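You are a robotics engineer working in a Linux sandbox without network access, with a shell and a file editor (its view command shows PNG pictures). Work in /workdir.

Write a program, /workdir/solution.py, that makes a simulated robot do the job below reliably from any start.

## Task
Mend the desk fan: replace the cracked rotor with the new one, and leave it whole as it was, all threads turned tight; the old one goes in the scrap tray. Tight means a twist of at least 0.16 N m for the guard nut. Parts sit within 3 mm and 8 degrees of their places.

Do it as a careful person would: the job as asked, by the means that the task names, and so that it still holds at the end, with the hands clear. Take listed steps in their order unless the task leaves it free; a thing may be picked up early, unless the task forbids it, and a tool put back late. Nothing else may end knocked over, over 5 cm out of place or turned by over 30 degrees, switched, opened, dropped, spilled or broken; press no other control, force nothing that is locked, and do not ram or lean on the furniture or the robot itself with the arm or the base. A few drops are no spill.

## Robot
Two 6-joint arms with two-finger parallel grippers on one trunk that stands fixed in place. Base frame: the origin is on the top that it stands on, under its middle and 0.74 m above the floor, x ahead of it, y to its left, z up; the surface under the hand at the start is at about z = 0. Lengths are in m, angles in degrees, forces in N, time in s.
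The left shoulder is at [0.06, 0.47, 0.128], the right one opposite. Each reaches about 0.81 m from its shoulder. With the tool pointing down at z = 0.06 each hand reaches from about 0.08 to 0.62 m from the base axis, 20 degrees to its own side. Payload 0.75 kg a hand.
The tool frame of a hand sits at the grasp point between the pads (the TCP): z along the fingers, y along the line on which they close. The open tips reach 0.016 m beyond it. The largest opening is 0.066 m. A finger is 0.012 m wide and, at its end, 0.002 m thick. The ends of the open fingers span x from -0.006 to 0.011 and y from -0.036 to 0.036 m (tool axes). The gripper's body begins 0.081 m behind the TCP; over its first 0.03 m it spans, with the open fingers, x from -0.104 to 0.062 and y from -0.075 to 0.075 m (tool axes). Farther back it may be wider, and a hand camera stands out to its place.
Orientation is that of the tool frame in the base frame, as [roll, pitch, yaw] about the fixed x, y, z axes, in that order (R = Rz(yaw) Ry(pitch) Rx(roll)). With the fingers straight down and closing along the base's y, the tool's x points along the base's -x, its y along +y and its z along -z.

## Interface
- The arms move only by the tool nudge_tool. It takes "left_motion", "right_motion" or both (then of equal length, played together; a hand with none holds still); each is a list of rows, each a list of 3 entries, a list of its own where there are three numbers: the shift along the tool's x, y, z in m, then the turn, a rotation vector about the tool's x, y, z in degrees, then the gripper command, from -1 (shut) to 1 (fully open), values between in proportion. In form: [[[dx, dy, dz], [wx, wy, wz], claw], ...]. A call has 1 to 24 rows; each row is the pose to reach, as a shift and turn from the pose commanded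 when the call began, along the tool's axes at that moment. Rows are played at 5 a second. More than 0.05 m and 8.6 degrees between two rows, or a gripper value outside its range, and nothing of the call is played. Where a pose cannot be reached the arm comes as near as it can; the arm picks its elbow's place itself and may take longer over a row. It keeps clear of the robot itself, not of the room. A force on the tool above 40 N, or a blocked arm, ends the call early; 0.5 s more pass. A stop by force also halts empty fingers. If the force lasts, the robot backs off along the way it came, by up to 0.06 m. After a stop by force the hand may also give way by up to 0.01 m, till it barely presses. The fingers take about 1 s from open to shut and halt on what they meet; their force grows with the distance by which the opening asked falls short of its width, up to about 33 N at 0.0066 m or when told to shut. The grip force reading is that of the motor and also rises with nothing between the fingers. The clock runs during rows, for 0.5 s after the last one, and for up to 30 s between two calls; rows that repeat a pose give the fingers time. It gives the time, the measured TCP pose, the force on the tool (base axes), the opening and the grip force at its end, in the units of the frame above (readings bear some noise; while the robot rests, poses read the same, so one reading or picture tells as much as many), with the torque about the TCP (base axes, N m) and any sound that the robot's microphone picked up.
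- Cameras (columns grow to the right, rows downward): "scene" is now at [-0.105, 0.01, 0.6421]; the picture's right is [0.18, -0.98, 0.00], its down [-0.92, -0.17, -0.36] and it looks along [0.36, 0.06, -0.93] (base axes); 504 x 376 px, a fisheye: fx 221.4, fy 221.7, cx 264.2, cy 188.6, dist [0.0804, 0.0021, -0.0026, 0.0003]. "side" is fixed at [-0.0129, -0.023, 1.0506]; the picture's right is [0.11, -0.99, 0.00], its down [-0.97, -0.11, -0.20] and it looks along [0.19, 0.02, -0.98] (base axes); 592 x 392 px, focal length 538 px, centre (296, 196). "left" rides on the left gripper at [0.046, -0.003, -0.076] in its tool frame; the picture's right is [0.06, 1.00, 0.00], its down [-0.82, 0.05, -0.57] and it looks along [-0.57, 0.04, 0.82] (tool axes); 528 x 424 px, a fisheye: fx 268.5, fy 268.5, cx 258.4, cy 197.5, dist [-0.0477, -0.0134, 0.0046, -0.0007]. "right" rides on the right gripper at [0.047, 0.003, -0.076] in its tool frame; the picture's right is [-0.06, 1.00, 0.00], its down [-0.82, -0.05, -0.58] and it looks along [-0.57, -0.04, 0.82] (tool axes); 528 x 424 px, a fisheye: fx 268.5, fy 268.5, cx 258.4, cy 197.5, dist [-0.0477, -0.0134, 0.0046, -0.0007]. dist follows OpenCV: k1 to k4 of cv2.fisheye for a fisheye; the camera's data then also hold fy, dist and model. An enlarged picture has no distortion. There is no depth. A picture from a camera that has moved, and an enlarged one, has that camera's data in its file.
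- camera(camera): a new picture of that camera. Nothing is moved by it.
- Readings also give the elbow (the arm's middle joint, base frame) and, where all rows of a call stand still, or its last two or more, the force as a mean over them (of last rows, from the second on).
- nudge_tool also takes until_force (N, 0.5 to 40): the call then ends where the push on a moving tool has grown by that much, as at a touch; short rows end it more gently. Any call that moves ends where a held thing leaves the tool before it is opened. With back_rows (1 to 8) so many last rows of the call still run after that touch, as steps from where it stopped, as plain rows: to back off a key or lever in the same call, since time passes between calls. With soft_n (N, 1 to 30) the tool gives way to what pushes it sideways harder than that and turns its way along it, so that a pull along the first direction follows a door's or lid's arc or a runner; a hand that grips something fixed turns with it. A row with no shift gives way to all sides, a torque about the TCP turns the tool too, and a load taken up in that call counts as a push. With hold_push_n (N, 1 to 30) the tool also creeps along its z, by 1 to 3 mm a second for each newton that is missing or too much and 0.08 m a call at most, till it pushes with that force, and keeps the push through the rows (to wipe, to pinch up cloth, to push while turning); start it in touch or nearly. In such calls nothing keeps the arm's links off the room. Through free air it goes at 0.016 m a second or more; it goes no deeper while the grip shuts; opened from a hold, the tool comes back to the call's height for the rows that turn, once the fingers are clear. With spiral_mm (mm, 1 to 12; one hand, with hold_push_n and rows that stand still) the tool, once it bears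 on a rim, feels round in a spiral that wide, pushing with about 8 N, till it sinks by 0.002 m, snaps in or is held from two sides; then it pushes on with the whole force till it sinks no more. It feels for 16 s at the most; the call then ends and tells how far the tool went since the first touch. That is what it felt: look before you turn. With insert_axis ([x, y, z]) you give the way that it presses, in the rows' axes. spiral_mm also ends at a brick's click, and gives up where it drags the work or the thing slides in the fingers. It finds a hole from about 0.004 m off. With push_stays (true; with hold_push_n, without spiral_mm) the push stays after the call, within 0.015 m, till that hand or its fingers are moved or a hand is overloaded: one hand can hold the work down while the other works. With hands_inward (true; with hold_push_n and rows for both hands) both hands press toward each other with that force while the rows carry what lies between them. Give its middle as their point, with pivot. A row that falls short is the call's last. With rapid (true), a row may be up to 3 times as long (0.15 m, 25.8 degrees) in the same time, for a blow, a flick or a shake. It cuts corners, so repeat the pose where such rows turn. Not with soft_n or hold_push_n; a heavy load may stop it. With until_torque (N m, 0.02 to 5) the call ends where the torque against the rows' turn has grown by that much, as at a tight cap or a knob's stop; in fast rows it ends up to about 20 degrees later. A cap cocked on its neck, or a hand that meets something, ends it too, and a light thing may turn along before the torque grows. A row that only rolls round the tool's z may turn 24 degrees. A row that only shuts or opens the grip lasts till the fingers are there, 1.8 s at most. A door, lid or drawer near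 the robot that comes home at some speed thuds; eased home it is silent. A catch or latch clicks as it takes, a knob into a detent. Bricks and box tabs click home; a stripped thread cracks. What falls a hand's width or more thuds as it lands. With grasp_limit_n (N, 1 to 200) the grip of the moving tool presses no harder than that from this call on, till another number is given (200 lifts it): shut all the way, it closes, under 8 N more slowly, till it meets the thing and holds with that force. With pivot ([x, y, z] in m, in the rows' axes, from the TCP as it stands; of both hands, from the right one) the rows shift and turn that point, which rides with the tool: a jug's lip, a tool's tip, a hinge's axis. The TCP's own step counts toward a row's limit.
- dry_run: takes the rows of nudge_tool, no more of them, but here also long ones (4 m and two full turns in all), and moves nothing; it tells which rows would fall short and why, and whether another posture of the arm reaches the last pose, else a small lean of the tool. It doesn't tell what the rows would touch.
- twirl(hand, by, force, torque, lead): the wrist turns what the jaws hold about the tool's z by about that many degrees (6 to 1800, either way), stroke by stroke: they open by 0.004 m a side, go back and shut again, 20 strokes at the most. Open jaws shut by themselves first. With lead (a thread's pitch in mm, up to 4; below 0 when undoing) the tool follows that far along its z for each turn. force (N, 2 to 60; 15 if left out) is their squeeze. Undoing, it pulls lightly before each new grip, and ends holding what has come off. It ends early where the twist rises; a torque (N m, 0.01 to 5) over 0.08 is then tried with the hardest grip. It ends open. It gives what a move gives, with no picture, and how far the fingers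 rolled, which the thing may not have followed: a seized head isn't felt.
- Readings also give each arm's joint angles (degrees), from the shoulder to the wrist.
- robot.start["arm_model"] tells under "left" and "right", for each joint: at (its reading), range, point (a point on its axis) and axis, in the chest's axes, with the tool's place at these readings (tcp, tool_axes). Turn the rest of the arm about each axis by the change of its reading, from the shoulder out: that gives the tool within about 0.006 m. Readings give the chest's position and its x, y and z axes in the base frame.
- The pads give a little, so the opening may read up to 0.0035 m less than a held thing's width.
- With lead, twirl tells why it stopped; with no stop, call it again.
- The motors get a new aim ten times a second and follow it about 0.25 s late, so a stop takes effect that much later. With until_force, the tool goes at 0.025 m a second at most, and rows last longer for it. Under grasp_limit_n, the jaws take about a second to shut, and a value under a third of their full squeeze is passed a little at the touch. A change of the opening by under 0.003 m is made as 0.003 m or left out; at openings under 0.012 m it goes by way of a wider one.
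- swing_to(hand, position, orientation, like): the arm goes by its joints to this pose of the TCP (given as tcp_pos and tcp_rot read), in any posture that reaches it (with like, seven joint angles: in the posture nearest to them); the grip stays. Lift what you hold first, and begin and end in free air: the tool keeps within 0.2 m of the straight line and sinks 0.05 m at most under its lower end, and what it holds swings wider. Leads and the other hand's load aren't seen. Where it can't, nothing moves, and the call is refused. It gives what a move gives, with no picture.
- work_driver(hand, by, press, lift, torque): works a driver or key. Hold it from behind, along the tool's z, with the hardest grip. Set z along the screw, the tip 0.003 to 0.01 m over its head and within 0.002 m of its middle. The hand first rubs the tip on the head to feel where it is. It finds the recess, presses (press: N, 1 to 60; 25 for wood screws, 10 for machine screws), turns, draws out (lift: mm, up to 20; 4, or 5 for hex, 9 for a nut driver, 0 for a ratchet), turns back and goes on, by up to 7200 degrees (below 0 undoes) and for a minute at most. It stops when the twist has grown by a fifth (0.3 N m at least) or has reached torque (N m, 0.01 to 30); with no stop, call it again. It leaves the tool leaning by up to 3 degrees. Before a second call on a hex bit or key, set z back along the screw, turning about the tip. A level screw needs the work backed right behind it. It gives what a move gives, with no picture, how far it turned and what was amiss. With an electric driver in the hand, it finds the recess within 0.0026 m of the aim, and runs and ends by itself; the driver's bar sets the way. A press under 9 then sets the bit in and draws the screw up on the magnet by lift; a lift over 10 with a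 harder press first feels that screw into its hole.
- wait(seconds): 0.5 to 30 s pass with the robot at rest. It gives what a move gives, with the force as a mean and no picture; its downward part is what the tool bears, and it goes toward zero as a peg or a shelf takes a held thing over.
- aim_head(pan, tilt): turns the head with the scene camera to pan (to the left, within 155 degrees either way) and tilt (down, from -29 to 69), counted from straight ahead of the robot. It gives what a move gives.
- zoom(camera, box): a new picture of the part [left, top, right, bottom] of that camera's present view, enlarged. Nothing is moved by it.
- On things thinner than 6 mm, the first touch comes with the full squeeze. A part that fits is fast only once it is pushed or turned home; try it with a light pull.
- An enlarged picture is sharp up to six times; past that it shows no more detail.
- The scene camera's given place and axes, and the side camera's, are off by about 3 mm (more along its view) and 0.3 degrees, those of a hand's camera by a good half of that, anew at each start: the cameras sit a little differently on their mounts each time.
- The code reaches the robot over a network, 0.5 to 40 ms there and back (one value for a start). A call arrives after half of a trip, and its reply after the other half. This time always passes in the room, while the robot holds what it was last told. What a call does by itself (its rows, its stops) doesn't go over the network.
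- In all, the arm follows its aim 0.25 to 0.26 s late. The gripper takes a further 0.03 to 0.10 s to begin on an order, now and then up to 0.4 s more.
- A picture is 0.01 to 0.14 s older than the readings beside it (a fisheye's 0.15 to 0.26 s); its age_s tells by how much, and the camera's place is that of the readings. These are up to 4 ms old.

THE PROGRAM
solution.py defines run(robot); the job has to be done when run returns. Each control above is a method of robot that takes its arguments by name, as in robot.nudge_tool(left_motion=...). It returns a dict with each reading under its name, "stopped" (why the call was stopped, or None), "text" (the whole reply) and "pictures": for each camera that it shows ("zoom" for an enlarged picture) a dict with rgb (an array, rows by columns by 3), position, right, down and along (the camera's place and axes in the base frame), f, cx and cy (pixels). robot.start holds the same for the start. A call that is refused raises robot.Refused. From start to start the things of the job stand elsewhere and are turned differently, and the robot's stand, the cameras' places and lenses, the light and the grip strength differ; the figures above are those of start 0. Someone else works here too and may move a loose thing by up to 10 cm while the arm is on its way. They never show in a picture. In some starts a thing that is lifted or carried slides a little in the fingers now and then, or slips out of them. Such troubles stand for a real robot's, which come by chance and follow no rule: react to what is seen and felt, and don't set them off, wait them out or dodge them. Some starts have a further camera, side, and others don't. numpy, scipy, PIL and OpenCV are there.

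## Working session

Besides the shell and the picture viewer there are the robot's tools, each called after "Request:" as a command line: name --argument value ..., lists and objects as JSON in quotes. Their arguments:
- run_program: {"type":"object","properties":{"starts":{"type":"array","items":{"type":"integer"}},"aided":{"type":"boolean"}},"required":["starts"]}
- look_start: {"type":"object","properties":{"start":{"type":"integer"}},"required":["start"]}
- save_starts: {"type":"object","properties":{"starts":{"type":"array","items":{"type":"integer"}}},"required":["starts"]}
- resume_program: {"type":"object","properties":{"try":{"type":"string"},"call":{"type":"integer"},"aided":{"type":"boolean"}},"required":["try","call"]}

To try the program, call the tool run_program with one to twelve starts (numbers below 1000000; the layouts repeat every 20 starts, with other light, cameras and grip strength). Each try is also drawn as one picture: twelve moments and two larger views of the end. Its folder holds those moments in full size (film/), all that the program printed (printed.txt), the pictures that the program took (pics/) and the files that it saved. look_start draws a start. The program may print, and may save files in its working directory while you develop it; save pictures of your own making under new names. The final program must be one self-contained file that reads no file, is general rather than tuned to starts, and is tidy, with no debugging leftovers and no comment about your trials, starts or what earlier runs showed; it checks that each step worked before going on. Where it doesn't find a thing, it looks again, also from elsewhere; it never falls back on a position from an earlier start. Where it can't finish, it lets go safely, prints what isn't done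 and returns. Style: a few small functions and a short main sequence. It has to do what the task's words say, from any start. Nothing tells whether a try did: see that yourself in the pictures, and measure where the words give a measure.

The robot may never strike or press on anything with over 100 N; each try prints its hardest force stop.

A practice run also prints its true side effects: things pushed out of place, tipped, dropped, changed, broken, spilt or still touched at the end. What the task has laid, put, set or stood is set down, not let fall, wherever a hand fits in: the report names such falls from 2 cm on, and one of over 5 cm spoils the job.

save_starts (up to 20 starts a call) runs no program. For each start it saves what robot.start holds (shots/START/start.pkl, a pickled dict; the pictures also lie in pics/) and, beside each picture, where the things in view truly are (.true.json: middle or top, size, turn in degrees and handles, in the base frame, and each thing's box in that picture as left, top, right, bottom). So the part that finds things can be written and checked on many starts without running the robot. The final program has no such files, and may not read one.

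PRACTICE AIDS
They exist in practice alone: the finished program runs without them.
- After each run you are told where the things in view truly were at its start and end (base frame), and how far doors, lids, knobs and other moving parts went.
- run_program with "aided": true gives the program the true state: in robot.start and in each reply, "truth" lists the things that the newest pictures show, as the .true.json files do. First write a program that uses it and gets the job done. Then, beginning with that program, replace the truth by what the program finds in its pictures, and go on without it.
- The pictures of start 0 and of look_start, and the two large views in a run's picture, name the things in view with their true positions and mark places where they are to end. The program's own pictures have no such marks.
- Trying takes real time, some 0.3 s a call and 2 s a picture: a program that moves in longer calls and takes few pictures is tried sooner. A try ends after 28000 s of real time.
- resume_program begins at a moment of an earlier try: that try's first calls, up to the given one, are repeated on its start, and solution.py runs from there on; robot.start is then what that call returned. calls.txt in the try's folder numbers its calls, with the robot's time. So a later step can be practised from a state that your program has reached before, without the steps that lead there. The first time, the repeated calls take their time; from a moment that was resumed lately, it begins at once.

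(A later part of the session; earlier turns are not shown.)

```bash
cd /workdir; ls; ls src dev bak; wc -l src/*; cat dev/mk.py
```

```text
bak
dev
pics
runs
sets
shots
solution.py
src
start0
tmp_a.txt
tmp_b.txt
tmp_hang.png
tmp_m.png
bak:
final053.py
src040
src041
src045
src048
src050
src051
src052
src053
src054_untested
src056
src057
src061

dev:
arm.py
b.sh
base.py
both.py
cmp.py
col.py
draw.py
e1.py
e2.py
e3.py
e_axis.py
e_bore.py
e_bore2.py
e_drift.py
e_err.py
e_ev.py
e_flip.py
e_flip2.py
e_flow.py
e_hang.py
e_land.py
e_leaf.py
e_lean.py
e_lim.py
e_lim2.py
e_miss.py
e_mount.py
e_oor.py
e_pairs.py
e_patch.py
e_pull.py
e_relax.py
e_rim.py
e_rim2.py
e_spot.py
e_stroke.py
e_stud.py
e_stud2.py
e_studpic.py
e_tilt.py
ed.py
hooks.py
last.sh
lay.py
lg.sh
mk.py
mkset.py
models.py
mont.py
off.py
paths.py
pics.sh
replay.py
sum.py
t1.py
t2.py
t3.py
t4.py
t5.py
t6.py
tp.py
util.py
v1.py
vis.py
vis0.py
x_creep.py
x_drop.py
x_roll.py
x_stress.py
x_tight.py
x_tight2.py

src:
1_geometry.py
2_vision.py
3_hand.py
4_bench.py
5_steps.py
   85 src/1_geometry.py
  346 src/2_vision.py
  281 src/3_hand.py
  126 src/4_bench.py
  519 src/5_steps.py
 1357 total
"""mk.py [final | RUN STEP] [stop=N]: builds solution.py"""
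import sys, glob, re, pickle
args = [a for a in sys.argv[1:] if '=' not in a]; opts = [a for a in sys.argv[1:] if '=' in a]
text = '\n\n'.join(open(f).read() for f in sorted(glob.glob('/workdir/src/*.py')))
if args == ['final']:
    text = ''.join(l for l in text.splitlines(True) if not l.rstrip().endswith('#DEV'))
else:
    text += '\n\n' + open('/workdir/dev/hooks.py').read()
    if args:
        run = glob.glob(f'/workdir/runs/{args[0]}')[0].split('/')[-1]
        text += f'RESUME = {run!r}, {args[1]}\n'
        print('resume', run, 'call', pickle.load(open(f'/workdir/runs/{run}/state{args[1]}.pkl', 'rb'))[0])
    for o in opts: text += (open('/workdir/dev/' + o[2:]).read() if o.startswith('X=') else o) + '\n'
compile(text, 'solution.py', 'exec')
open('/workdir/solution.py', 'w').write(text)
```

```bash
cd /workdir; cat src/1_geometry.py src/2_vision.py
```

```text
"""Mends a desk fan: nuts and guard off, cracked rotor to the scrap tray, new rotor on, guard and nuts back.

Poses are 4 x 4 matrices in the base frame; lengths are in m, angles in degrees. The fan's frame has its origin in
the top face of the seated guard and its x axis through the two studs. Parts are found by colour with the scene
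camera and measured by fitting their outlines. The arms read a little off, so each hand measures a part again with
its own camera, close up, before it touches it.
"""
from collections import namedtuple
from itertools import product

import cv2
import numpy as np
from numpy.linalg import inv, norm
from scipy.spatial.transform import Rotation


class Trouble(Exception):
    """A step did not work out."""


class OutOfReach(Trouble):
    """An arm fell short of a pose."""


# ---------------------------------------------------------------- Poses

UP = np.array([0.0, 0.0, 1.0])


def turn(vector):
    return Rotation.from_rotvec(vector, degrees=True).as_matrix()


def turn_of(rotation):
    return Rotation.from_matrix(rotation).as_rotvec(degrees=True)


def pose(position=(0, 0, 0), rotation=np.eye(3)):
    T = np.eye(4)
    T[:3, :3], T[:3, 3] = rotation, position
    return T


def spin(yaw):
    return pose(rotation=turn(UP * yaw))


def above(T, height):
    return pose(UP * height) @ T


def apply(T, points):
    return np.asarray(points) @ T[:3, :3].T + T[:3, 3]


def moved(T, step):
    return pose(T[:3, 3] + step[:3], turn(step[3:]) @ T[:3, :3])


def offset(T, start):
    """The shift and turn, in base axes, that lead from start to T."""
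    return np.r_[T[:3, 3] - start[:3, 3], turn_of(T[:3, :3] @ start[:3, :3].T)]


def bearing(vector):
    return np.degrees(np.arctan2(vector[1], vector[0]))


def wrapped(angle, period=360):
    return (angle + period / 2) % period - period / 2


def apart(A, B):
    return norm(A[:2, 3] - B[:2, 3])


def tilt_of(T):
    return np.degrees(np.arccos(np.clip(T[2, 2], -1, 1)))


def hand_down(yaw, lean=0.0):
    """A tool that points down, with its camera opposite to yaw and leaning back to that side."""
    return spin(yaw) @ pose(rotation=turn([0, 180 - lean, 0]))


# ---------------------------------------------------------------- Pictures

GREY, YELLOW, BLUE, PALE, BRIGHT, RED, DARK = range(7)


def tones(r, g, b):
    """A map for each of these colours, one below the other, that drops by about 1 where that colour ends."""
    grey = 0.6 * np.min([r, g, b], 0) - np.max([r, g, b], 0)
    return np.vstack([grey / 45, (np.minimum(r, g) - b) / 72, (b - g) / 35, (r + g) / 100, (r + g + b) / 150, (r - g) / 40, -g / 70])


def is_mat(r, g, b):
    return (g > 1.2 * r) & (g > 40) & (b < 1.13 * g) & (b > 0.75 * g)


def is_paper(r, g, b):
    return (r > 130) & (g < 1.2 * r) & (b > 0.8 * r)


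class View:
    """A picture with its camera, white-balanced on the mat; hand is the one that carries the camera."""

    def __init__(self, picture, hand=None, gain=None):
        self.eye = np.array(picture['position'])
        self.axes = np.array([picture['right'], picture['down'], picture['along']])
        self.focal = np.array([picture['f'], picture.get('fy', picture['f'])])
        self.centre = np.array([picture['cx'], picture['cy']])
        self.fisheye = picture['dist'] if picture.get('model') == 'fisheye' else None
        self.hand = hand
        if hand:
            self.tool, self.opening, self.eye = hand.at, hand.opening, apply(hand.at, hand.eye)
            self.axes = self.axes @ (hand.as_read(hand.at) @ inv(hand.at))[:3, :3]
        rgb = picture['rgb'].astype(np.float32)
        if gain is None:
            mat = rgb[is_mat(*rgb.transpose(2, 0, 1))]
            gain = [105, 165, 160] / np.median(mat, 0) if len(mat) > 500 else np.ones(3)
        self.gain = gain
        self.rgb = (rgb * gain).astype(np.float32)
        self.tones = tones(*cv2.split(self.rgb))
        self.size = np.array(rgb.shape[1::-1])

    def bent(self, angle):
        return angle * np.polyval([*self.fisheye[::-1], 1], angle**2)

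    def pixels(self, points):
        q = (np.asarray(points) - self.eye) @ self.axes.T
        if self.fisheye is None:
            return self.centre + self.focal * q[..., :2] / np.maximum(q[..., 2:], 1e-6)
        r = norm(q[..., :2], axis=-1, keepdims=True) + 1e-12
        return self.centre + self.focal * q[..., :2] / r * self.bent(np.arctan2(r, q[..., 2:]))

    def sample(self, pixels, colours):
        """The tones of these colours at these pixels."""
        u, v = cv2.split(np.clip(pixels, 0, self.size - 1).astype(np.float32))
        return cv2.remap(self.tones, u, v + np.float32(self.size[1] * colours), cv2.INTER_LINEAR)

    def shows(self, points):
        """Which points are in the picture and not behind the fingers."""
        uv = self.pixels(points)
        inside = np.all((uv > 4) & (uv < self.size - 5), -1)
        if not self.hand:
            return inside
        if self.fisheye is not None:
            inside &= norm(uv - self.centre, axis=-1) < 0.93 * self.focal[0]
        eye = apply(inv(self.tool), self.eye)
        ray = apply(inv(self.tool), points) - eye
        slope = ray / np.maximum(-ray[..., :1], 1e-6)
        front, back = eye + slope * (eye[0] - 0.006), eye + slope * (eye[0] + 0.009)
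        outside = np.maximum(np.abs(front[..., 1]) - self.opening / 2, 0)
        finger = (np.abs(back[..., 1]) > self.opening / 2 - 0.002) & (front[..., 2] < np.maximum(0.025 - 0.8 * outside, -0.005))
        return inside & ~finger & (front[..., 2] > -0.062)


CELL = 0.003
TABLE = np.stack(np.meshgrid(np.arange(-0.21, 0.68, CELL), np.arange(-0.68, 0.68, CELL), [0.0], indexing='ij'), -1)[:, :, 0]


def distances(point):
    return norm(TABLE[..., :2] - point[:2], axis=-1)


def plan_view(view, colour, level):
    """Where that colour is seen on a level plane, as a mask over TABLE."""
    points = TABLE + UP * level
    plan = cv2.remap(view.rgb, view.pixels(points).astype(np.float32), None, cv2.INTER_LINEAR)
    return (colour(*cv2.split(plan)) & view.shows(points)).astype(np.uint8)


def patches(view, part, floor):
    """Poses for the part on a floor at that height: at the clearest patches that have its colour and about its size,
    and are not printed."""
    def share(colour, blur):
        mask = plan_view(view, colour, floor + part.level).astype(np.float32)
        return cv2.GaussianBlur(mask, (0, 0), blur * part.size / CELL)
    score = share(part.colour, 0.33) - share(part.colour, 0.67)
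    peaks = score == cv2.dilate(score, np.ones((int(part.size / CELL) | 1,) * 2))
    peaks &= (score > 0.07) & (share(is_paper, 1) < 0.42)
    return [pose(point + UP * (floor + part.rest)) @ spin(-90) for point in TABLE[peaks][np.argsort(-score[peaks])[:6]]]


# ---------------------------------------------------------------- Outlines of the parts
# An outline is a table of edge points: position, tangent, outward direction and the colour inside.

STUD, PITCH, THREAD = 0.09, 0.001, 2180  # the studs: m from the middle, m a turn, and degrees from tight to free


def edge_table(points, tangents, outward, colour):
    return np.hstack([points, *(np.zeros((len(points), 1)) + c for c in (tangents, outward, colour))])


def circle(radius, z, colour, count, side=1):
    a = (np.arange(count) + 0.5) * 2 * np.pi / count
    outward = np.stack([np.cos(a), np.sin(a), 0 * a], 1)
    return edge_table(outward * radius + UP * z, np.cross(UP, outward), side * outward, colour)


def line(a, b, outward, colour, count):
    a, along = np.array(a), np.subtract(b, a)
    return edge_table(a + np.outer((np.arange(count) + 0.5) / count, along), along / norm(along), outward, colour)


def facing(edges, eye):
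    return np.sum(edges[:, 6:9] * (eye - edges[:, :3]), 1) > 0


def slab(edges, thickness, eye, bevel=0.0):
    """The silhouette of a plate with these top edges: of a side that faces the eye, the lower edge shows."""
    edges = edges.copy()
    edges[:, 2] -= np.where(facing(edges, eye), thickness - bevel, bevel)
    side = np.cross(edges[:, 3:6], eye - edges[:, :3])
    side *= np.sign(np.sum(side * edges[:, 6:9], 1, keepdims=True)) / norm(side, axis=1, keepdims=True)
    edges[:, :3] += bevel * (side - edges[:, 6:9])
    return edges


def lugs(z, colour):
    ends = [line((0.1022 * s, -0.01, z), (0.1022 * s, 0.01, z), (s, 0, 0), colour, 7) for s in (-1, 1)]
    sides = [line((0.081 * s, 0.0119 * t, z), (0.1 * s, 0.0119 * t, z), (0, t, 0), colour, 7) for s in (-1, 1) for t in (-1, 1)]
    return np.vstack(ends + sides)


def drum(eye, radius, bottom, top):
    """The silhouette of a yellow cylinder round the z axis, from any side."""
    rims, ends = np.vstack([circle(radius, z, YELLOW, int(3700 * radius)) for z in (bottom, top)]), np.repeat([-1, 1], int(3700 * radius))
    shown = facing(rims, eye) != (ends * (eye[2] - rims[:, 2]) > 0)
    rims[:, 8] = ends
    across, count = radius * np.cross(UP, eye) / norm(eye[:2]), int(800 * (top - bottom) * (norm(eye[:2]) / norm(eye))**4)
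    return np.vstack([rims[shown], *(line(side + UP * bottom, side + UP * top, side / radius, YELLOW, count) for side in (across, -across))])


def beside(edges, eye, radius, bottom, top):
    """The edge points that are seen neither before nor behind that cylinder."""
    rays = edges[:, :3] + np.linspace(-0.02, 0.02, 41)[:, None, None] * (edges[:, :3] - eye) / norm(eye)
    return edges[~np.any((norm(rays[..., :2], axis=-1) < radius + 0.0005) & (rays[..., 2] > bottom) & (rays[..., 2] < top), 0)]


def nut_edges(eye):
    disc, skirt = (0.01315, 0.005, 0.015), (0.0078, 0.0, 0.005)
    mouth = (0.0031, 0.0153) if eye[2] > 0 else (0.0034, 0.0015)
    bore = circle(*mouth, YELLOW, 16 * (abs(eye[2]) > 0.4 * norm(eye)), -1)
    return np.vstack([beside(drum(eye, *disc), eye, *skirt), beside(drum(eye, *skirt), eye, *disc), bore])


def stud_edges(eye):
    foot, top = (circle(0.003, z, BRIGHT, 32) for z in (0, 0.007))
    return np.vstack([foot[facing(foot, eye)], top[~facing(top, eye)]])


def guard_edges(eye):
    rim = circle(0.075, 0, GREY, 120)
    return slab(np.vstack([rim[np.abs(rim[:, 1]) > 0.016], circle(0.0704, 0, GREY, 100, -1), lugs(0, GREY)]), 0.004, eye)


def housing_edges(eye):
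    rim, inner = circle(0.0753, -0.004, BLUE, 120), circle(0.0716, -0.004, BRIGHT, 200, -1)
    rim[facing(rim, eye), 9:] = BRIGHT
    return np.vstack([rim[np.abs(rim[:, 1]) > 0.016], inner[facing(inner, eye)], slab(lugs(-0.004, BLUE), 0.008, eye, 0.0015)])


def blade_edges():
    """The three blades' borders, from knots of radius (mm), angle and height (mm)."""
    knots = np.array([(20, -27.6, 0.6), (34, -28.7, 0.6), (48, -27, 0.7), (61.5, -21.4, 0.9), (64.4, 12, 6),
                      (64.3, 43, 10.1), (57.3, 73.3, 13.8), (45, 62.5, 13.3), (33, 54.4, 13.3), (20, 48.2, 13)])
    borders = []
    for first, t in ((0, np.linspace(0.2, 0.85, 9)), (3, np.linspace(0.15, 0.97, 22)), (6, np.linspace(0.05, 0.75, 9))):
        curve = np.polyfit(np.linspace(0, 1, 4), knots[first:first + 4], 3)[::-1]
        r, a, z = np.polynomial.polynomial.polyval([t, t + 0.001], curve)
        for b in np.radians([a, a + 120, a + 240]):
            p, q = np.stack([r * np.cos(b), r * np.sin(b), z], -1) / 1000
            along = (q - p) / norm(q - p, axis=1, keepdims=True)
            borders.append(edge_table(p, along, np.cross(along, UP), PALE))
    return np.vstack(borders)


def tray_edges(eye):
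    sides = [(turn(UP * a)[:, 0], turn(UP * a)[:, 1]) for a in (0, 90, 180, 270)]
    rim = [line(0.088 * n - 0.07 * t + 0.03 * UP, 0.088 * n + 0.07 * t + 0.03 * UP, n, RED, 20) for n, t in sides]
    return slab(np.vstack(rim), 0.03, eye)


def hidden(edges, eye, disc, radius):
    """Which edge points lie behind a disc with that pose."""
    a, b = apply(inv(disc), eye), apply(inv(disc), edges[:, :3])
    return (norm(a + (b - a) * a[2] / (a[2] - b[:, 2:]), axis=1) < radius) & (b[:, 2] < 0)


def rotor_edges(eye):
    return BLADES[~hidden(BLADES, eye, pose(UP * 0.028), 0.019)]


BLADES = blade_edges()
FINGERS = np.vstack([line(np.multiply(a, (1, s, 1)), np.multiply(b, (1, s, 1)), np.multiply(outward, (1, s, 1)), DARK, count)
                     for s in (-1, 1) for a, b, outward, count in (
                         ((-0.0013, 0.033, 0.0135), (-0.0111, 0.033, -0.043), (0, -1, 0), 14),
                         ((0.0, 0.033, 0.0163), (0.007, 0.033, 0.0163), (0, -1, 0), 5),
                         ((0.0096, 0.0352, 0.014), (0.017, 0.043, -0.016), (1, 0, 0), 12))])

# A part shows in a plan view as a patch of some colour, level and size, whose middle is within slack of its own.
# period is that of its symmetry (0 if round), rest the height of its origin when it stands on the mat, grip the
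# height of the TCP over that origin, and width what the fingers read on it.
Part = namedtuple('Part', 'name edges colour level size slack period rest grip width', defaults=(0.0, 0.0, 0.0))
NUT = Part('nut', nut_edges, lambda r, g, b: (r > b + 55) & (g > b + 40) & (b < 0.6 * r),
           0.012, 0.026, 0.012, 0, 0.0, 0.0225, 0.0246)
GUARD = Part('guard', guard_edges, lambda r, g, b: (g < 140) & (g < r + 42) & (r < g + 15) & (b < g + 15),
             0.006, 0.15, 0.02, 180, 0.004, 0.020, 0.0344)
NEW_ROTOR = Part('new rotor', rotor_edges, lambda r, g, b: (r > 165) & (np.abs(r - b) < 35),
                 0.01, 0.125, 0.02, 120, 0.0, 0.0335, 0.0324)
OLD_ROTOR = NEW_ROTOR._replace(name='cracked rotor', colour=lambda r, g, b: (r > b + 30) & (g > b + 15) & (b > 0.5 * r))
HOUSING = Part('fan', housing_edges, lambda r, g, b: (b > g + 15) | (g < r + 42) & (r < g + 35) & (b < 160),
               0.08, 0.17, 0.035, 180, 0.099)
COVERED_FAN = HOUSING._replace(edges=guard_edges)
BARE_STUD = Part('stud', stud_edges, None, 0.006, 0.006, 0.002, 0)
TRAY = Part('scrap tray', tray_edges, lambda r, g, b: r > g + 50, 0.02, 0.2, 0.025, 90)


def behind(part, disc, radius):
    """The part without the edges that a disc hides; disc is its pose in the part's frame."""
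    def edges(eye):
        table = part.edges(eye)
        return table[~hidden(table, eye, disc, radius)]
    return part._replace(edges=edges)


def placed(part, T):
    """The part with its outline moved to T."""
    def edges(eye):
        table = part.edges(apply(inv(T), eye))
        return np.hstack([apply(T, table[:, :3]), table[:, 3:6] @ T[:3, :3].T, table[:, 6:9] @ T[:3, :3].T, table[:, 9:]])
    return part._replace(edges=edges)


def about(part, x):
    """The part with its origin moved to the stud at x."""
    return placed(part, pose((-x, 0, 0)))


def with_nut(part, x, height):
    """The part with a nut on the stud at x, at that height over its seat."""
    rest, nut = behind(part, pose((x, 0, height + 0.01)), 0.017), placed(NUT, pose((x, 0, height)))
    return part._replace(edges=lambda eye: np.vstack([rest.edges(eye), nut.edges(eye)]))


def tipped(degrees):
    return pose(rotation=turn([degrees, 0, 0])) @ pose(-UP * 0.01)


# A nut lies upright, on its edge or on its head, each a quarter turn on from the last.
NUT_LIES = [NUT, placed(NUT, tipped(90))._replace(period=360, rest=0.013, grip=0.012),
            placed(NUT, tipped(180))._replace(rest=0.005, grip=0.015)]


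# ---------------------------------------------------------------- Fitting outlines to a picture

FAIR, GOOD = 0.42, 0.55  # the share of an outline that has to fit: where the part is expected, and where it is sought
BROAD = 0.1  # the size from which an outline shows a part's tilt


def seen_edges(view, T, outline):
    """The visible edge points, with their pixels and their outward normals in the picture."""
    edges = outline(apply(inv(T), view.eye))
    edges = edges[view.shows(apply(T, edges[:, :3]))]
    uv, along, out = (view.pixels(apply(T, edges[:, :3] + 1e-4 * d)) for d in (0, edges[:, 3:6], edges[:, 6:9]))
    normals = (along - uv)[:, ::-1] * [1, -1] / (norm(along - uv, axis=1, keepdims=True) + 1e-12)
    return edges, uv, normals * np.sign(np.sum(normals * (out - uv), 1, keepdims=True))


def nearest_steps(view, uv, normals, colours, reach):
    """How far along each normal the expected colour step lies (px), and how strong it is."""
    steps = np.arange(-reach - 1.5, reach + 1.6, 0.5)
    across, along = uv[:, None] + normals[:, None] * steps[:, None], (normals[:, ::-1] * [1, -1])[:, None]
    profile = sum(view.sample(across + s * along, colours) for s in (-1, 0, 1)) / 3
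    drop, steps = profile[:, :-4] - profile[:, 4:], steps[2:-2]
    peak = (drop[:, 1:-1] >= drop[:, :-2]) & (drop[:, 1:-1] > drop[:, 2:])
    best = 1 + np.argmax(np.minimum(drop[:, 1:-1], 1.5) * peak * (1 - 0.4 * (steps[1:-1] / reach)**2), 1)
    rows = np.arange(len(uv))
    a, b, c = (drop[rows, best + i] for i in (-1, 0, 1))
    return steps[best] + 0.25 * (a - c) / np.minimum(a - 2 * b + c, -1e-6), b * peak[rows, best - 1]


def refine(view, T, outline, spread, prior, reaches=(8, 6, 4, 3, 2, 2)):
    """The pose near T whose outline fits best, held to prior within spread, and which of its edge points fit."""
    trust = 1 / np.asarray(spread)**2
    for reach in reaches:
        edges, uv, normals = seen_edges(view, T, outline)
        if len(edges) < 12:
            return T, np.zeros(1)
        shift, strength = nearest_steps(view, uv, normals, edges[:, 9:], reach)
        J = np.stack([np.sum((view.pixels(apply(moved(T, step), edges[:, :3])) - uv) * normals, 1) / step.sum()
                      for step in np.diag([1e-4] * 3 + [0.05] * 3)], 1)
        x = np.zeros(6)
        for scale in np.geomspace(reach, max(0.5, reach / 4), 6):
            weight = np.clip(2 * strength - 0.3, 0, 1) / (1 + ((shift - J @ x) / scale)**2)**2
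            x = np.linalg.solve(J.T * weight @ J + np.diag(trust), J.T * weight @ shift - trust * offset(T, prior))
        T = moved(T, x)
    DEBUG.update(uv=uv, n=normals, shift=shift, miss=shift - J @ x, strength=strength, edges=edges, sd=np.sqrt(np.diag(inv(J.T * weight @ J + np.diag(trust)))))  #DEV
    return T, (np.abs(shift - J @ x) < 1) & (strength > 0.25)


def best_shift(view, T, outline, span):
    """The level shift of T, up to span, that lays its outline best on the picture: (score, pose)."""
    edges, _, normals = seen_edges(view, T, outline)
    if len(edges) < 12:
        return -1.0, T
    every = 1 + len(edges) // 120
    edges, normals = edges[::every], normals[::every]
    steps = np.linspace(-span, span, 1 + 2 * int(np.ceil(span * view.focal[0] / (3 * norm(T[:3, 3] - view.eye)))))
    shifts = np.stack(np.meshgrid(steps, steps, [0.0]), -1).reshape(-1, 3)
    uv = view.pixels(apply(T, edges[:, :3]) + shifts[:, None])
    contrast = view.sample(uv - 2 * normals, edges[:, 9]) - view.sample(uv + 2 * normals, edges[:, 9])
    scores = np.clip(contrast, -0.5, 1).sum(1) * every
    return scores.max(), pose(shifts[scores.argmax()]) @ T


def fit(view, part, guess, span, yaw_span=0, rise=0.006, tilt=3.0):
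    """The part's pose within about span, yaw_span, rise and tilt of guess, and the quality of the fit (0 to 1)."""
    yaws = np.linspace(-yaw_span, yaw_span, 1 + 2 * min(yaw_span // 3, 15)) if part.period else [0]
    spread = [span, span, rise] + [tilt if part.size > BROAD else 0.1] * 2 + [4 if part.period else 0.1]
    fits = [refine(view, guess, part.edges, spread, guess, (4, 3, 2, 2))]
    for z in np.linspace(-rise, rise, 3 if rise < 0.008 else 7):
        starts = sorted((best_shift(view, above(guess, z) @ spin(yaw), part.edges, span) for yaw in yaws), key=lambda s: -s[0])
        fits += [refine(view, T, part.edges, spread, pose(guess[:3, 3], T[:3, :3])) for _, T in starts[:2]]
    log_fit(view, part, guess, fits, spread)  #DEV
    T, fitting = max(fits, key=lambda found: found[1].sum() - ((found[0] - guess)[2, 3] / rise)**2)
    return T, fitting.mean()
```

```bash
cd /workdir; cat src/3_hand.py src/4_bench.py
```

```text
# ---------------------------------------------------------------- Arms

STIFFNESS = np.array([150, 150, 250, 50, 80, 13])  # of the joints, in N m a radian
OPEN, WRIST, ARM = 0.066, 0.2, 0.606  # the widest opening, TCP to wrist, and wrist to shoulder at full stretch
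BRACKET = (-0.115, 0, -0.14)  # the point of the gripper that stands out farthest
LOW, HIGH = 0.19, 0.33  # the heights at which a hand travels: over the fan, and over what stands behind it
NEAREST, PARKED = 0.3, 12  # the least distance from the shoulder at which it does so, and the heading at which it waits
WOUND, ROLL_AXIS = 166, np.array([0.001, 0, 0])  # how far the wrist rolls either way, and about which point of the tool
SAG, MOST_BIAS = np.array([0, 0, 0.004, 0, 0, 0]), np.array([0.007, 0.007, 0.007, 2, 2, 2])


def between(A, B, step=0.035):
    x = offset(B, A)
    count = int(max(1, np.ceil(norm(x[:3]) / step), np.ceil(norm(x[3:]) / 8)))
    return [moved(A, x * i / count) for i in range(1, count + 1)]


def play(paths, **options):
    """Moves the hands along their paths, in step; False where the torque that was asked for stopped them."""
    hand = next(iter(paths))
    for i in range(0, len(paths[hand]), 24):
        rows = {h.side + '_motion': [h.row(T) for T in path[i:i + 24]] for h, path in paths.items()}
        reply = hand.robot.nudge_tool(**rows, **options)
        stopped, short = reply['stopped'] or '', 'out of reach' in reply['text']
        for h in (hand, hand.other):
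            h.read(reply)
            if 'force' in stopped or (stopped or short) and h in paths:
                h.aim = h.at
            elif h in paths:
                h.aim = paths[h][i:i + 24][-1]
        if 'torque' in stopped:
            return False
        if stopped:
            raise Trouble(stopped)
        if short:
            raise OutOfReach('a pose is out of reach')
    return True


class Hand:
    """An arm with its gripper and camera. at is the tool's pose and aim the one commanded, both without the tilt
    by which the readings are off. eye is the camera's place in the tool frame, as the fingers in its picture show it.
    load is the part that it carries, and held that part's pose in the tool frame. Nothing tall stands nearer than
    free_ahead."""

    def __init__(self, robot, side):
        self.robot, self.side, self.other = robot, side, None
        self.model = robot.start['arm_model'][side]
        self.shoulder = np.add(self.model['point'][1], robot.start['chest position'])
        self.inward = -np.sign(self.shoulder[1])
        self.tilt, self.bias, self.claw, self.heard = np.zeros(3), SAG, 1.0, set()
        self.load, self.held, self.free_ahead = None, np.eye(4), 0.0
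        self.read(robot.start)
        self.aim = self.at
        view = View(robot.start['pictures'][side])
        fingers, fitting = refine(view, self.at, lambda eye: FINGERS, [0.003] * 3 + [0.05] * 3, self.at, (14, 10, 6, 4, 3, 2))
        self.eye = apply(inv(fingers if fitting.mean() > 0.6 else self.at), view.eye)
        log(side, 'camera at', f1(self.eye * 1000), f1(apply(inv(self.at), view.eye) * 1000), 'q %.2f' % fitting.mean())  #DEV

    def read(self, reply):
        position, angles, force, torque, self.joints, self.opening = (
            reply[f'{self.side}_{key}'] for key in ('tcp_pos', 'tcp_rot', 'force', 'wrist_torque', 'joint angles', 'opening'))
        T = pose(position, Rotation.from_euler('xyz', angles, degrees=True).as_matrix())
        self.at, self.force, self.twist = self.as_read(T, -1), np.array(force), -T[:3, 2] @ torque
        self.wound = self.inward * self.joints[6]
        self.heard |= {sound for sound in ('pop', 'snap') if sound in reply['text']}

    def row(self, T):
        step = inv(self.as_read(self.aim)) @ self.as_read(T)
        return [step[:3, 3].tolist(), turn_of(step[:3, :3]).tolist(), self.claw]

    def sync(self):
        """Parks, and commands that pose outright, since all rows count from the commanded one. An arm that has got
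        into an awkward posture rises and swings back to its first one."""
        try:
            self.park()
        except OutOfReach:
            self.lift(LOW - self.at[2, 3])
        aim = self.within_reach(self.aloft(self.inward * PARKED, NEAREST, HIGH))
        T, posture = self.as_read(aim), self.robot.start[self.side + '_joint angles']
        angles = Rotation.from_matrix(T[:3, :3]).as_euler('xyz', degrees=True)
        self.read(self.robot.swing_to(hand=self.side, position=T[:3, 3].tolist(), orientation=angles.tolist(), like=posture))
        self.aim = aim

    # Poses

    def heading(self, T):
        return bearing(T[:3, 3] - self.shoulder)

    def reach(self, T):
        return norm(T[:2, 3] - self.shoulder[:2])

    def as_read(self, T, sign=1):
        """A pose of the tool as the arm reads it; sign -1 leads back."""
        return moved(T, np.r_[0, 0, 0, sign * turn(UP * self.heading(T)) @ self.tilt])

    def set_tilt(self, tilt):
        aim, at, self.tilt = self.as_read(self.aim), self.as_read(self.at), tilt
        self.aim, self.at = self.as_read(aim, -1), self.as_read(at, -1)
        log('  tilt', self.side, f1(self.tilt))  #DEV

    def level_by(self, T):
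        """Learns the tilt of the readings from the measured pose of a level part; gives that pose without it."""
        seen = inv(self.at) @ T
        self.set_tilt(self.tilt + turn(-UP * self.heading(self.at)) @ np.degrees(np.cross(UP, T[:3, 2])))
        return self.at @ seen

    def facing(self, T, rolls=(0, 45, -45, 90, -90, 150, -150)):
        """The pose T of the load, turned about its own axis so that the wrist comes to stand at the first of these
        rolls that suits the arm."""
        poses = [T @ spin(self.heading(T) - roll - bearing(-(T @ inv(self.held))[:, 0])) for roll in rolls]
        return next((P for P in poses if self.at_ease(above(P @ inv(self.held), 0.025))), poses[0])

    def raised(self, T, degrees):
        """T swung up about the shoulder."""
        axis = np.cross(T[:3, 3] - self.shoulder, UP)
        return pose(self.shoulder, turn(axis * degrees / norm(axis))) @ pose(-self.shoulder) @ T

    def at_ease(self, T):
        """Whether at T the arm is neither stretched out nor folded back toward the wall, the wrist neither straight
        nor bent too far, and the gripper's back clear of the head's pole."""
        T = self.as_read(T)
        wrist = (apply(T, -WRIST * UP) - self.shoulder) / ARM
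        rise, fold = np.degrees([np.arcsin(wrist[2] / norm(wrist)), np.arccos(min(norm(wrist), 1))])
        along, _, over = T[:3, 2] @ turn(UP * bearing(wrist)) @ turn([0, fold - rise, 0])
        clear = np.all(norm(apply(T, [BRACKET, -WRIST * UP])[:, :2], axis=1) > (0.045, 0.09))
        return fold > 15 and rise + fold < 92 and along > np.cos(np.radians(119)) and over < -0.15 and clear

    def leaning(self, T, lean):
        return moved(T, np.r_[0, 0, 0, turn(UP * self.heading(T)) @ [0, -lean, 0]])

    def lean_for(self, T):
        """How far the arm asks the tool at T to lean toward the shoulder."""
        return next((lean for lean in sorted(range(-60, 60), key=abs) if self.at_ease(self.leaning(T, lean))), 0)

    def within_reach(self, T):
        return self.leaning(T, self.lean_for(T))

    def pushing(self, T, force):
        """The command beyond T at which the soft joints push with that force."""
        F, axes, points = np.eye(4), [], []
        for i in (0, 1, 3, 4, 5, 6):
            axes.append(F[:3, :3] @ self.model['axis'][i])
            points.append(apply(F, self.model['point'][i]))
            F = pose(points[-1], turn(axes[-1] * (self.joints[i] - self.model['at'][i]))) @ pose(-points[-1]) @ F
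        levers = np.cross(axes, apply(F, self.model['tcp']) - np.array(points))
        give = levers @ force / STIFFNESS
        return moved(T, np.r_[give @ levers, np.degrees(give @ axes)])

    # Moves

    def follow(self, poses, step=0.035):
        """Goes straight from pose to pose, and comes to rest."""
        play({self: [T for A, B in zip([self.aim] + poses, poses) for T in between(A, B, step)] + poses[-1:]})

    def travel(self, T):
        """Takes the load, or the empty tool, to T: up, round the shoulder and down."""
        T = self.within_reach(T @ inv(self.held))
        a, b = (np.r_[self.heading(P), max(self.reach(P), NEAREST), turn_of(hand_down(self.heading(P))[:3, :3].T @ P[:3, :3])]
                for P in (self.aim, T))
        count = int(np.ceil(max(abs(b[0] - a[0]) / 3.5 + norm(b[2:] - a[2:]) / 8, abs(b[1] - a[1]) / 0.03, 1)))
        way = [self.aloft(heading, reach, 0) @ pose(rotation=turn(twist)) for heading, reach, *twist in np.linspace(a, b, count + 1)]
        ahead = max(P[0, 3] for P in way) + 0.04 + (self.load.size / 2 if self.load else 0)
        height = max(self.aim[2, 3], T[2, 3], LOW if ahead < self.free_ahead else HIGH)
        self.follow([self.within_reach(above(P, height)) for P in way] + [T])

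    def aloft(self, heading, reach, height, lean=0):
        return pose((*self.shoulder[:2], height)) @ spin(heading) @ pose((reach, 0, 0)) @ hand_down(0, lean)

    def lookout(self, heading, reach, lean=0):
        """Goes to a high pose; heading counts toward the other arm."""
        T = self.within_reach(self.aloft(self.inward * heading, reach, HIGH, lean))
        if norm(T - self.aim) > 0.001:
            self.travel(T @ self.held)

    def park(self):
        self.lookout(PARKED, NEAREST)

    def settle(self, T, within=0.001):
        """Brings the load, or the empty tool, to T. It comes from above, so that the shoulder's play is always
        taken up the same way, and learns how far off the arm comes to rest."""
        T = self.within_reach(T @ inv(self.held))
        for _ in range(6):
            miss = offset(T, self.at)
            if norm(miss[:2]) < within and abs(miss[2]) < max(within, 0.002) and norm(miss[3:]) < 1.5:
                break
            arc = [self.raised(moved(T, self.bias), a) for a in (3.5, 2, 1, 0.5, 0.2, 0, 0)]
            play({self: between(self.aim, arc[0]) + arc})
            self.bias = SAG + np.clip(self.bias - SAG + 0.7 * offset(T, self.at), -MOST_BIAS, MOST_BIAS)
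        log('  settle', _, f1(offset(T, self.at) * K6), 'bias', f1(self.bias * K6))  #DEV
        if norm(offset(T, self.at)[:3]) > within + 0.004:
            self.bias = SAG
            raise Trouble(f'the {self.side} hand is blocked')

    def touch_down(self, stalls=2):
        """Sinks by small steps until the tool bears on something or stalls that often in a row; at first from the
        shoulder alone, which keeps it on its line."""
        heights = [self.at[2, 3]]
        for step in range(17):
            if self.force[2] > 18 or step >= stalls and heights[-1 - stalls] - heights[-1] < 0.0012 * stalls:
                return
            self.follow([self.raised(self.aim, np.degrees(-0.004 / self.reach(self.at))) if step < 3 else above(self.aim, -0.004)])
            heights.append(self.at[2, 3])
            log('    sink', f1([1000 * (heights[-2] - heights[-1])]), f1(self.at[:3, 3] * 1000), self.force)  #DEV
        raise Trouble(f'the {self.load.name} finds nothing to stand on')

    def lift(self, height):
        """Swings up from the shoulder until the tool has risen that far."""
        goal = self.at[2, 3] + height
        for _ in range(12):
            missing = goal - self.at[2, 3]
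            if missing > 0:
                self.follow([self.raised(self.aim, np.degrees((missing + 0.003) / self.reach(self.at)))], 0.008)

    def relax(self):
        """Takes back whatever the tool presses with."""
        self.follow([moved(self.at, self.bias)], 0.01)

    def roll(self, degrees, rate=22, pitch=0.0, centre=ROLL_AXIS, **options):
        """Screws the tool round the line along its z through centre."""
        angles, axis = np.linspace(0, degrees, 2 + int(abs(degrees) / rate))[1:], centre - ROLL_AXIS
        return play({self: [self.aim @ pose(axis + UP * pitch * a / 360, turn(UP * a)) @ pose(-axis) for a in angles]}, **options)

    def wind(self, angle):
        """Rolls the wrist to that angle, and comes to rest."""
        self.roll(angle - self.wound)
        self.follow([self.aim])

    def spread(self, opening):
        self.claw = float(np.clip(2 * opening / OPEN - 1, -1, 1))
        play({self: [self.aim] * 2})

    def shut(self, width):
        self.spread(0)
        if abs(self.opening - width) > 0.003:
            raise Trouble(f'the {self.side} fingers hold {self.opening:.4f} m, not {width} m')

    def carry(self, part, T):
        self.load, self.held = part, inv(self.at) @ T

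    def unload(self):
        self.load, self.held = None, np.eye(4)

    def release(self):
        """Opens the fingers and draws them back."""
        self.relax()
        self.unload()
        if self.claw == -1:
            self.spread(self.opening + 0.014)
        self.lift(0.004)
        self.follow([self.aim @ pose(-UP * 0.035)], 0.01)

    # Sight

    def look(self):
        return View(self.robot.camera(camera=self.side)['pictures'][self.side], self)

    def check_load(self):
        """Measures anew how the load sits in the fingers, where it may slide and tip; gives the picture."""
        view = self.look()
        if not self.load:
            return view
        T, quality = None, 0.0
        for tip in (0, 12, -12, 24, -24) if self.load.size > BROAD else [0]:
            if quality < 0.65:
                guess = self.at @ pose(UP * 0.01, turn([0, tip, 0])) @ pose(-UP * 0.01) @ self.held
                T, quality = max((T, quality), fit(view, self.load, guess, 0.008, 6, 0.005, 6), key=lambda found: found[1])
        if quality < FAIR:
            raise Trouble(f'the {self.load.name} has slipped')
        self.held = inv(self.at) @ T
        return view

    def measure(self, part, guess, span=0.006, yaw_span=0, rise=0.004, tilt=1.0, least=FAIR):
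        """The pose of a part that lies near guess, as this arm finds it."""
        view = self.check_load()
        if self.load and self.load is not GUARD:
            part = behind(part, inv(guess) @ self.at @ self.held @ pose(UP * 0.009), self.load.size / 2 + 0.004)
        T, quality = fit(view, part, guess, span, yaw_span, rise, tilt)
        if quality < least:
            raise Trouble(f'the {part.name} is not where it was')
        return T
# ---------------------------------------------------------------- The bench as a whole

NUT_ROOM, LEANING_ROOM, GUARD_ROOM = 0.06, 0.095, 0.125
LEVEL, TILTS = [np.zeros(3)], [turn(UP * way) @ [18, 0, 0] for way in range(0, 360, 60)]


class Bench:
    """The two hands, where the things were last seen, and how far the work has got."""

    def __init__(self, robot):
        self.robot = robot
        self.hands = self.left, self.right = Hand(robot, 'left'), Hand(robot, 'right')
        self.left.other, self.right.other = self.right, self.left
        self.fan = self.home = None
        self.on_fan = {'cracked rotor', -STUD, STUD}
        self.undone = {-STUD: 0, STUD: 0}

    def height(self, x):
        """How far the nut on the stud at x stands over its seat."""
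        return PITCH * np.clip(self.undone[x], 0, THREAD) / 360

    def outline(self, part=COVERED_FAN, studs=(-STUD, STUD)):
        """The fan with the nuts that are on these studs."""
        for x in self.on_fan.intersection(studs):
            part = with_nut(part, x, self.height(x))
        return part

    def hand_at(self, x):
        return self.right if x > 0 else self.left

    def nearer_hand(self, T):
        return min(self.hands, key=lambda hand: hand.reach(T))

    def park(self):
        for hand in self.hands:
            hand.park()

    def sync(self):
        for hand in self.hands:
            hand.sync()

    def scene(self, pan=0, tilt=62):
        self.robot.aim_head(pan=pan, tilt=tilt)
        return View(self.robot.camera(camera='scene')['pictures']['scene'])

    def views(self):
        """Ever more pictures of the bench: from the head, then from the free hands."""
        self.park()
        for pan in (0, -35, 35):
            yield self.scene(pan)
        for hand in self.hands:
            if not hand.load:
                for heading, reach in ((30, 0.33), (60, 0.4), (85, 0.34)):
                    hand.lookout(heading, reach, 10)
                    yield hand.look()
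                hand.park()

    def enlarged(self, view, T, radius):
        half = int(np.clip(view.focal[0] * radius / norm(T[:3, 3] - view.eye), 44, 150))
        u, v = np.clip(view.pixels(T[:3, 3]), half, view.size - half).astype(int).tolist()
        reply = self.robot.zoom(camera=view.hand.side if view.hand else 'scene', box=[u - half, v - half, u + half, v + half])
        return View(reply['pictures']['zoom'], view.hand, view.gain)

    def match(self, view, shapes, place, tilts):
        """Which of these shapes of a part fits best near that place, at one of these tilts: (quality, shape, pose)."""
        close, found = self.enlarged(view, place, 0.11 + shapes[0].slack), []
        for shape, tilt in product(shapes, tilts):
            guess = pose((*place[:2, 3], max(place[2, 3], shape.rest)), turn(tilt)) @ spin(bearing(place[:, 0]))
            T, quality = fit(close, shape, guess, shape.slack, shape.period // 2, *((0.0075, 12) if tilt.any() else (0.004, 1)))
            found.append((quality, shape, T if tilt.any() else pose((*T[:2, 3], guess[2, 3])) @ spin(bearing(T[:, 0]))))
        return max(found, key=lambda match: match[0])

    def places(self, view, part, hand):
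        """Where the part's colour shows: on top of the fan, and on the mat, nearest to that hand first."""
        on_top = [T for T in patches(view, part, HOUSING.rest) if apart(T, self.fan) < 0.11] if part.grip else []
        return on_top + sorted(patches(view, part, 0), key=lambda T: hand.reach(T) if hand else 0)

    def screwed_on(self, T):
        """Whether the nut at T is one of those on the studs."""
        return any(apart(T, self.fan @ pose((x, 0, 0))) < 0.02 for x in self.on_fan.intersection((-STUD, STUD)))

    def search(self, shapes, likely=(), hand=None):
        """Which of these shapes of a part is seen on the bench, and its pose. It is sought at the likely places and
        wherever its colour shows; a broad part that is loose may lie tilted."""
        part = shapes[0]
        rim = circle(part.size / 2, 0, DARK, 20)[:, :3]
        for view in self.views():
            places = [T for T in [*likely, *self.places(view, part, hand)] if view.shows(apply(T, rim)).mean() >= 0.9]
            for tilts, place in product([LEVEL, TILTS] if part.grip and part.size > BROAD else [LEVEL], places):
                quality, shape, T = self.match(view, shapes, place, tilts)
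                if quality > GOOD and not (part is NUT and self.screwed_on(T)):
                    self.park()
                    return shape, T
        raise Trouble(f'the {part.name} is not to be seen')

    def find(self, part, *likely):
        return self.search([part], likely)[1]

    def find_fan(self):
        """Finds the fan, with or without its guard."""
        self.sync()
        fan = self.search([self.outline(COVERED_FAN), self.outline(HOUSING)], [] if self.fan is None else [self.fan])[1]
        along = [0, -1, 0, 0] if self.fan is None else self.fan[:, 0]
        self.fan = fan if fan[:, 0] @ along > 0 else fan @ spin(180)
        self.home = self.fan if self.home is None else self.home

    def free_spot(self, hand, radius, helper=None):
        """A pose on the mat with that much room round it, handy for the hand, within the helper's reach and well clear
        of tall things. A spot for a nut leaves room for the guard."""
        mat = cv2.morphologyEx(plan_view(self.scene(), is_mat, 0), cv2.MORPH_CLOSE, np.ones((3, 3)))
        to_things, to_back = (cv2.distanceTransform(np.ascontiguousarray(m), cv2.DIST_L2, 5) * CELL
                              for m in (mat, np.maximum.accumulate(mat[::-1])[::-1]))
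        to_fan, to_pole = distances(self.fan[:, 3]), distances(np.zeros(2))
        back = (to_back == 0) & (to_fan > 0.2) & (np.abs(TABLE[..., 1]) < 0.33)
        self.left.free_ahead = self.right.free_ahead = TABLE[back, 0].min(initial=0.6)
        log('  free ahead %.3f' % hand.free_ahead)  #DEV
        for hand, radius in [(self.nearer_hand(self.fan), GUARD_ROOM)] * (radius == NUT_ROOM) + [(hand, radius)]:
            reach, far = distances(hand.shoulder), distances((helper or hand).shoulder)
            margin = np.min([to_things - radius, to_back - 0.15, to_fan - 0.215, to_pole - 0.18, TABLE[..., 0],
                             reach - 0.28, 0.5 - reach, 0.6 - far], 0)
            best = np.unravel_index(np.argmax(np.minimum(margin, 0.01) - 0.02 * (to_pole + to_fan)), margin.shape)
            to_things = np.minimum(to_things, distances(TABLE[best]) - radius + 0.02)
            log('  spot', f1(TABLE[best] * 1000), 'margin %.3f' % margin[best])  #DEV
        if margin[best] < -0.025:
            raise Trouble('there is no room on the mat')
        return pose(TABLE[best])
```

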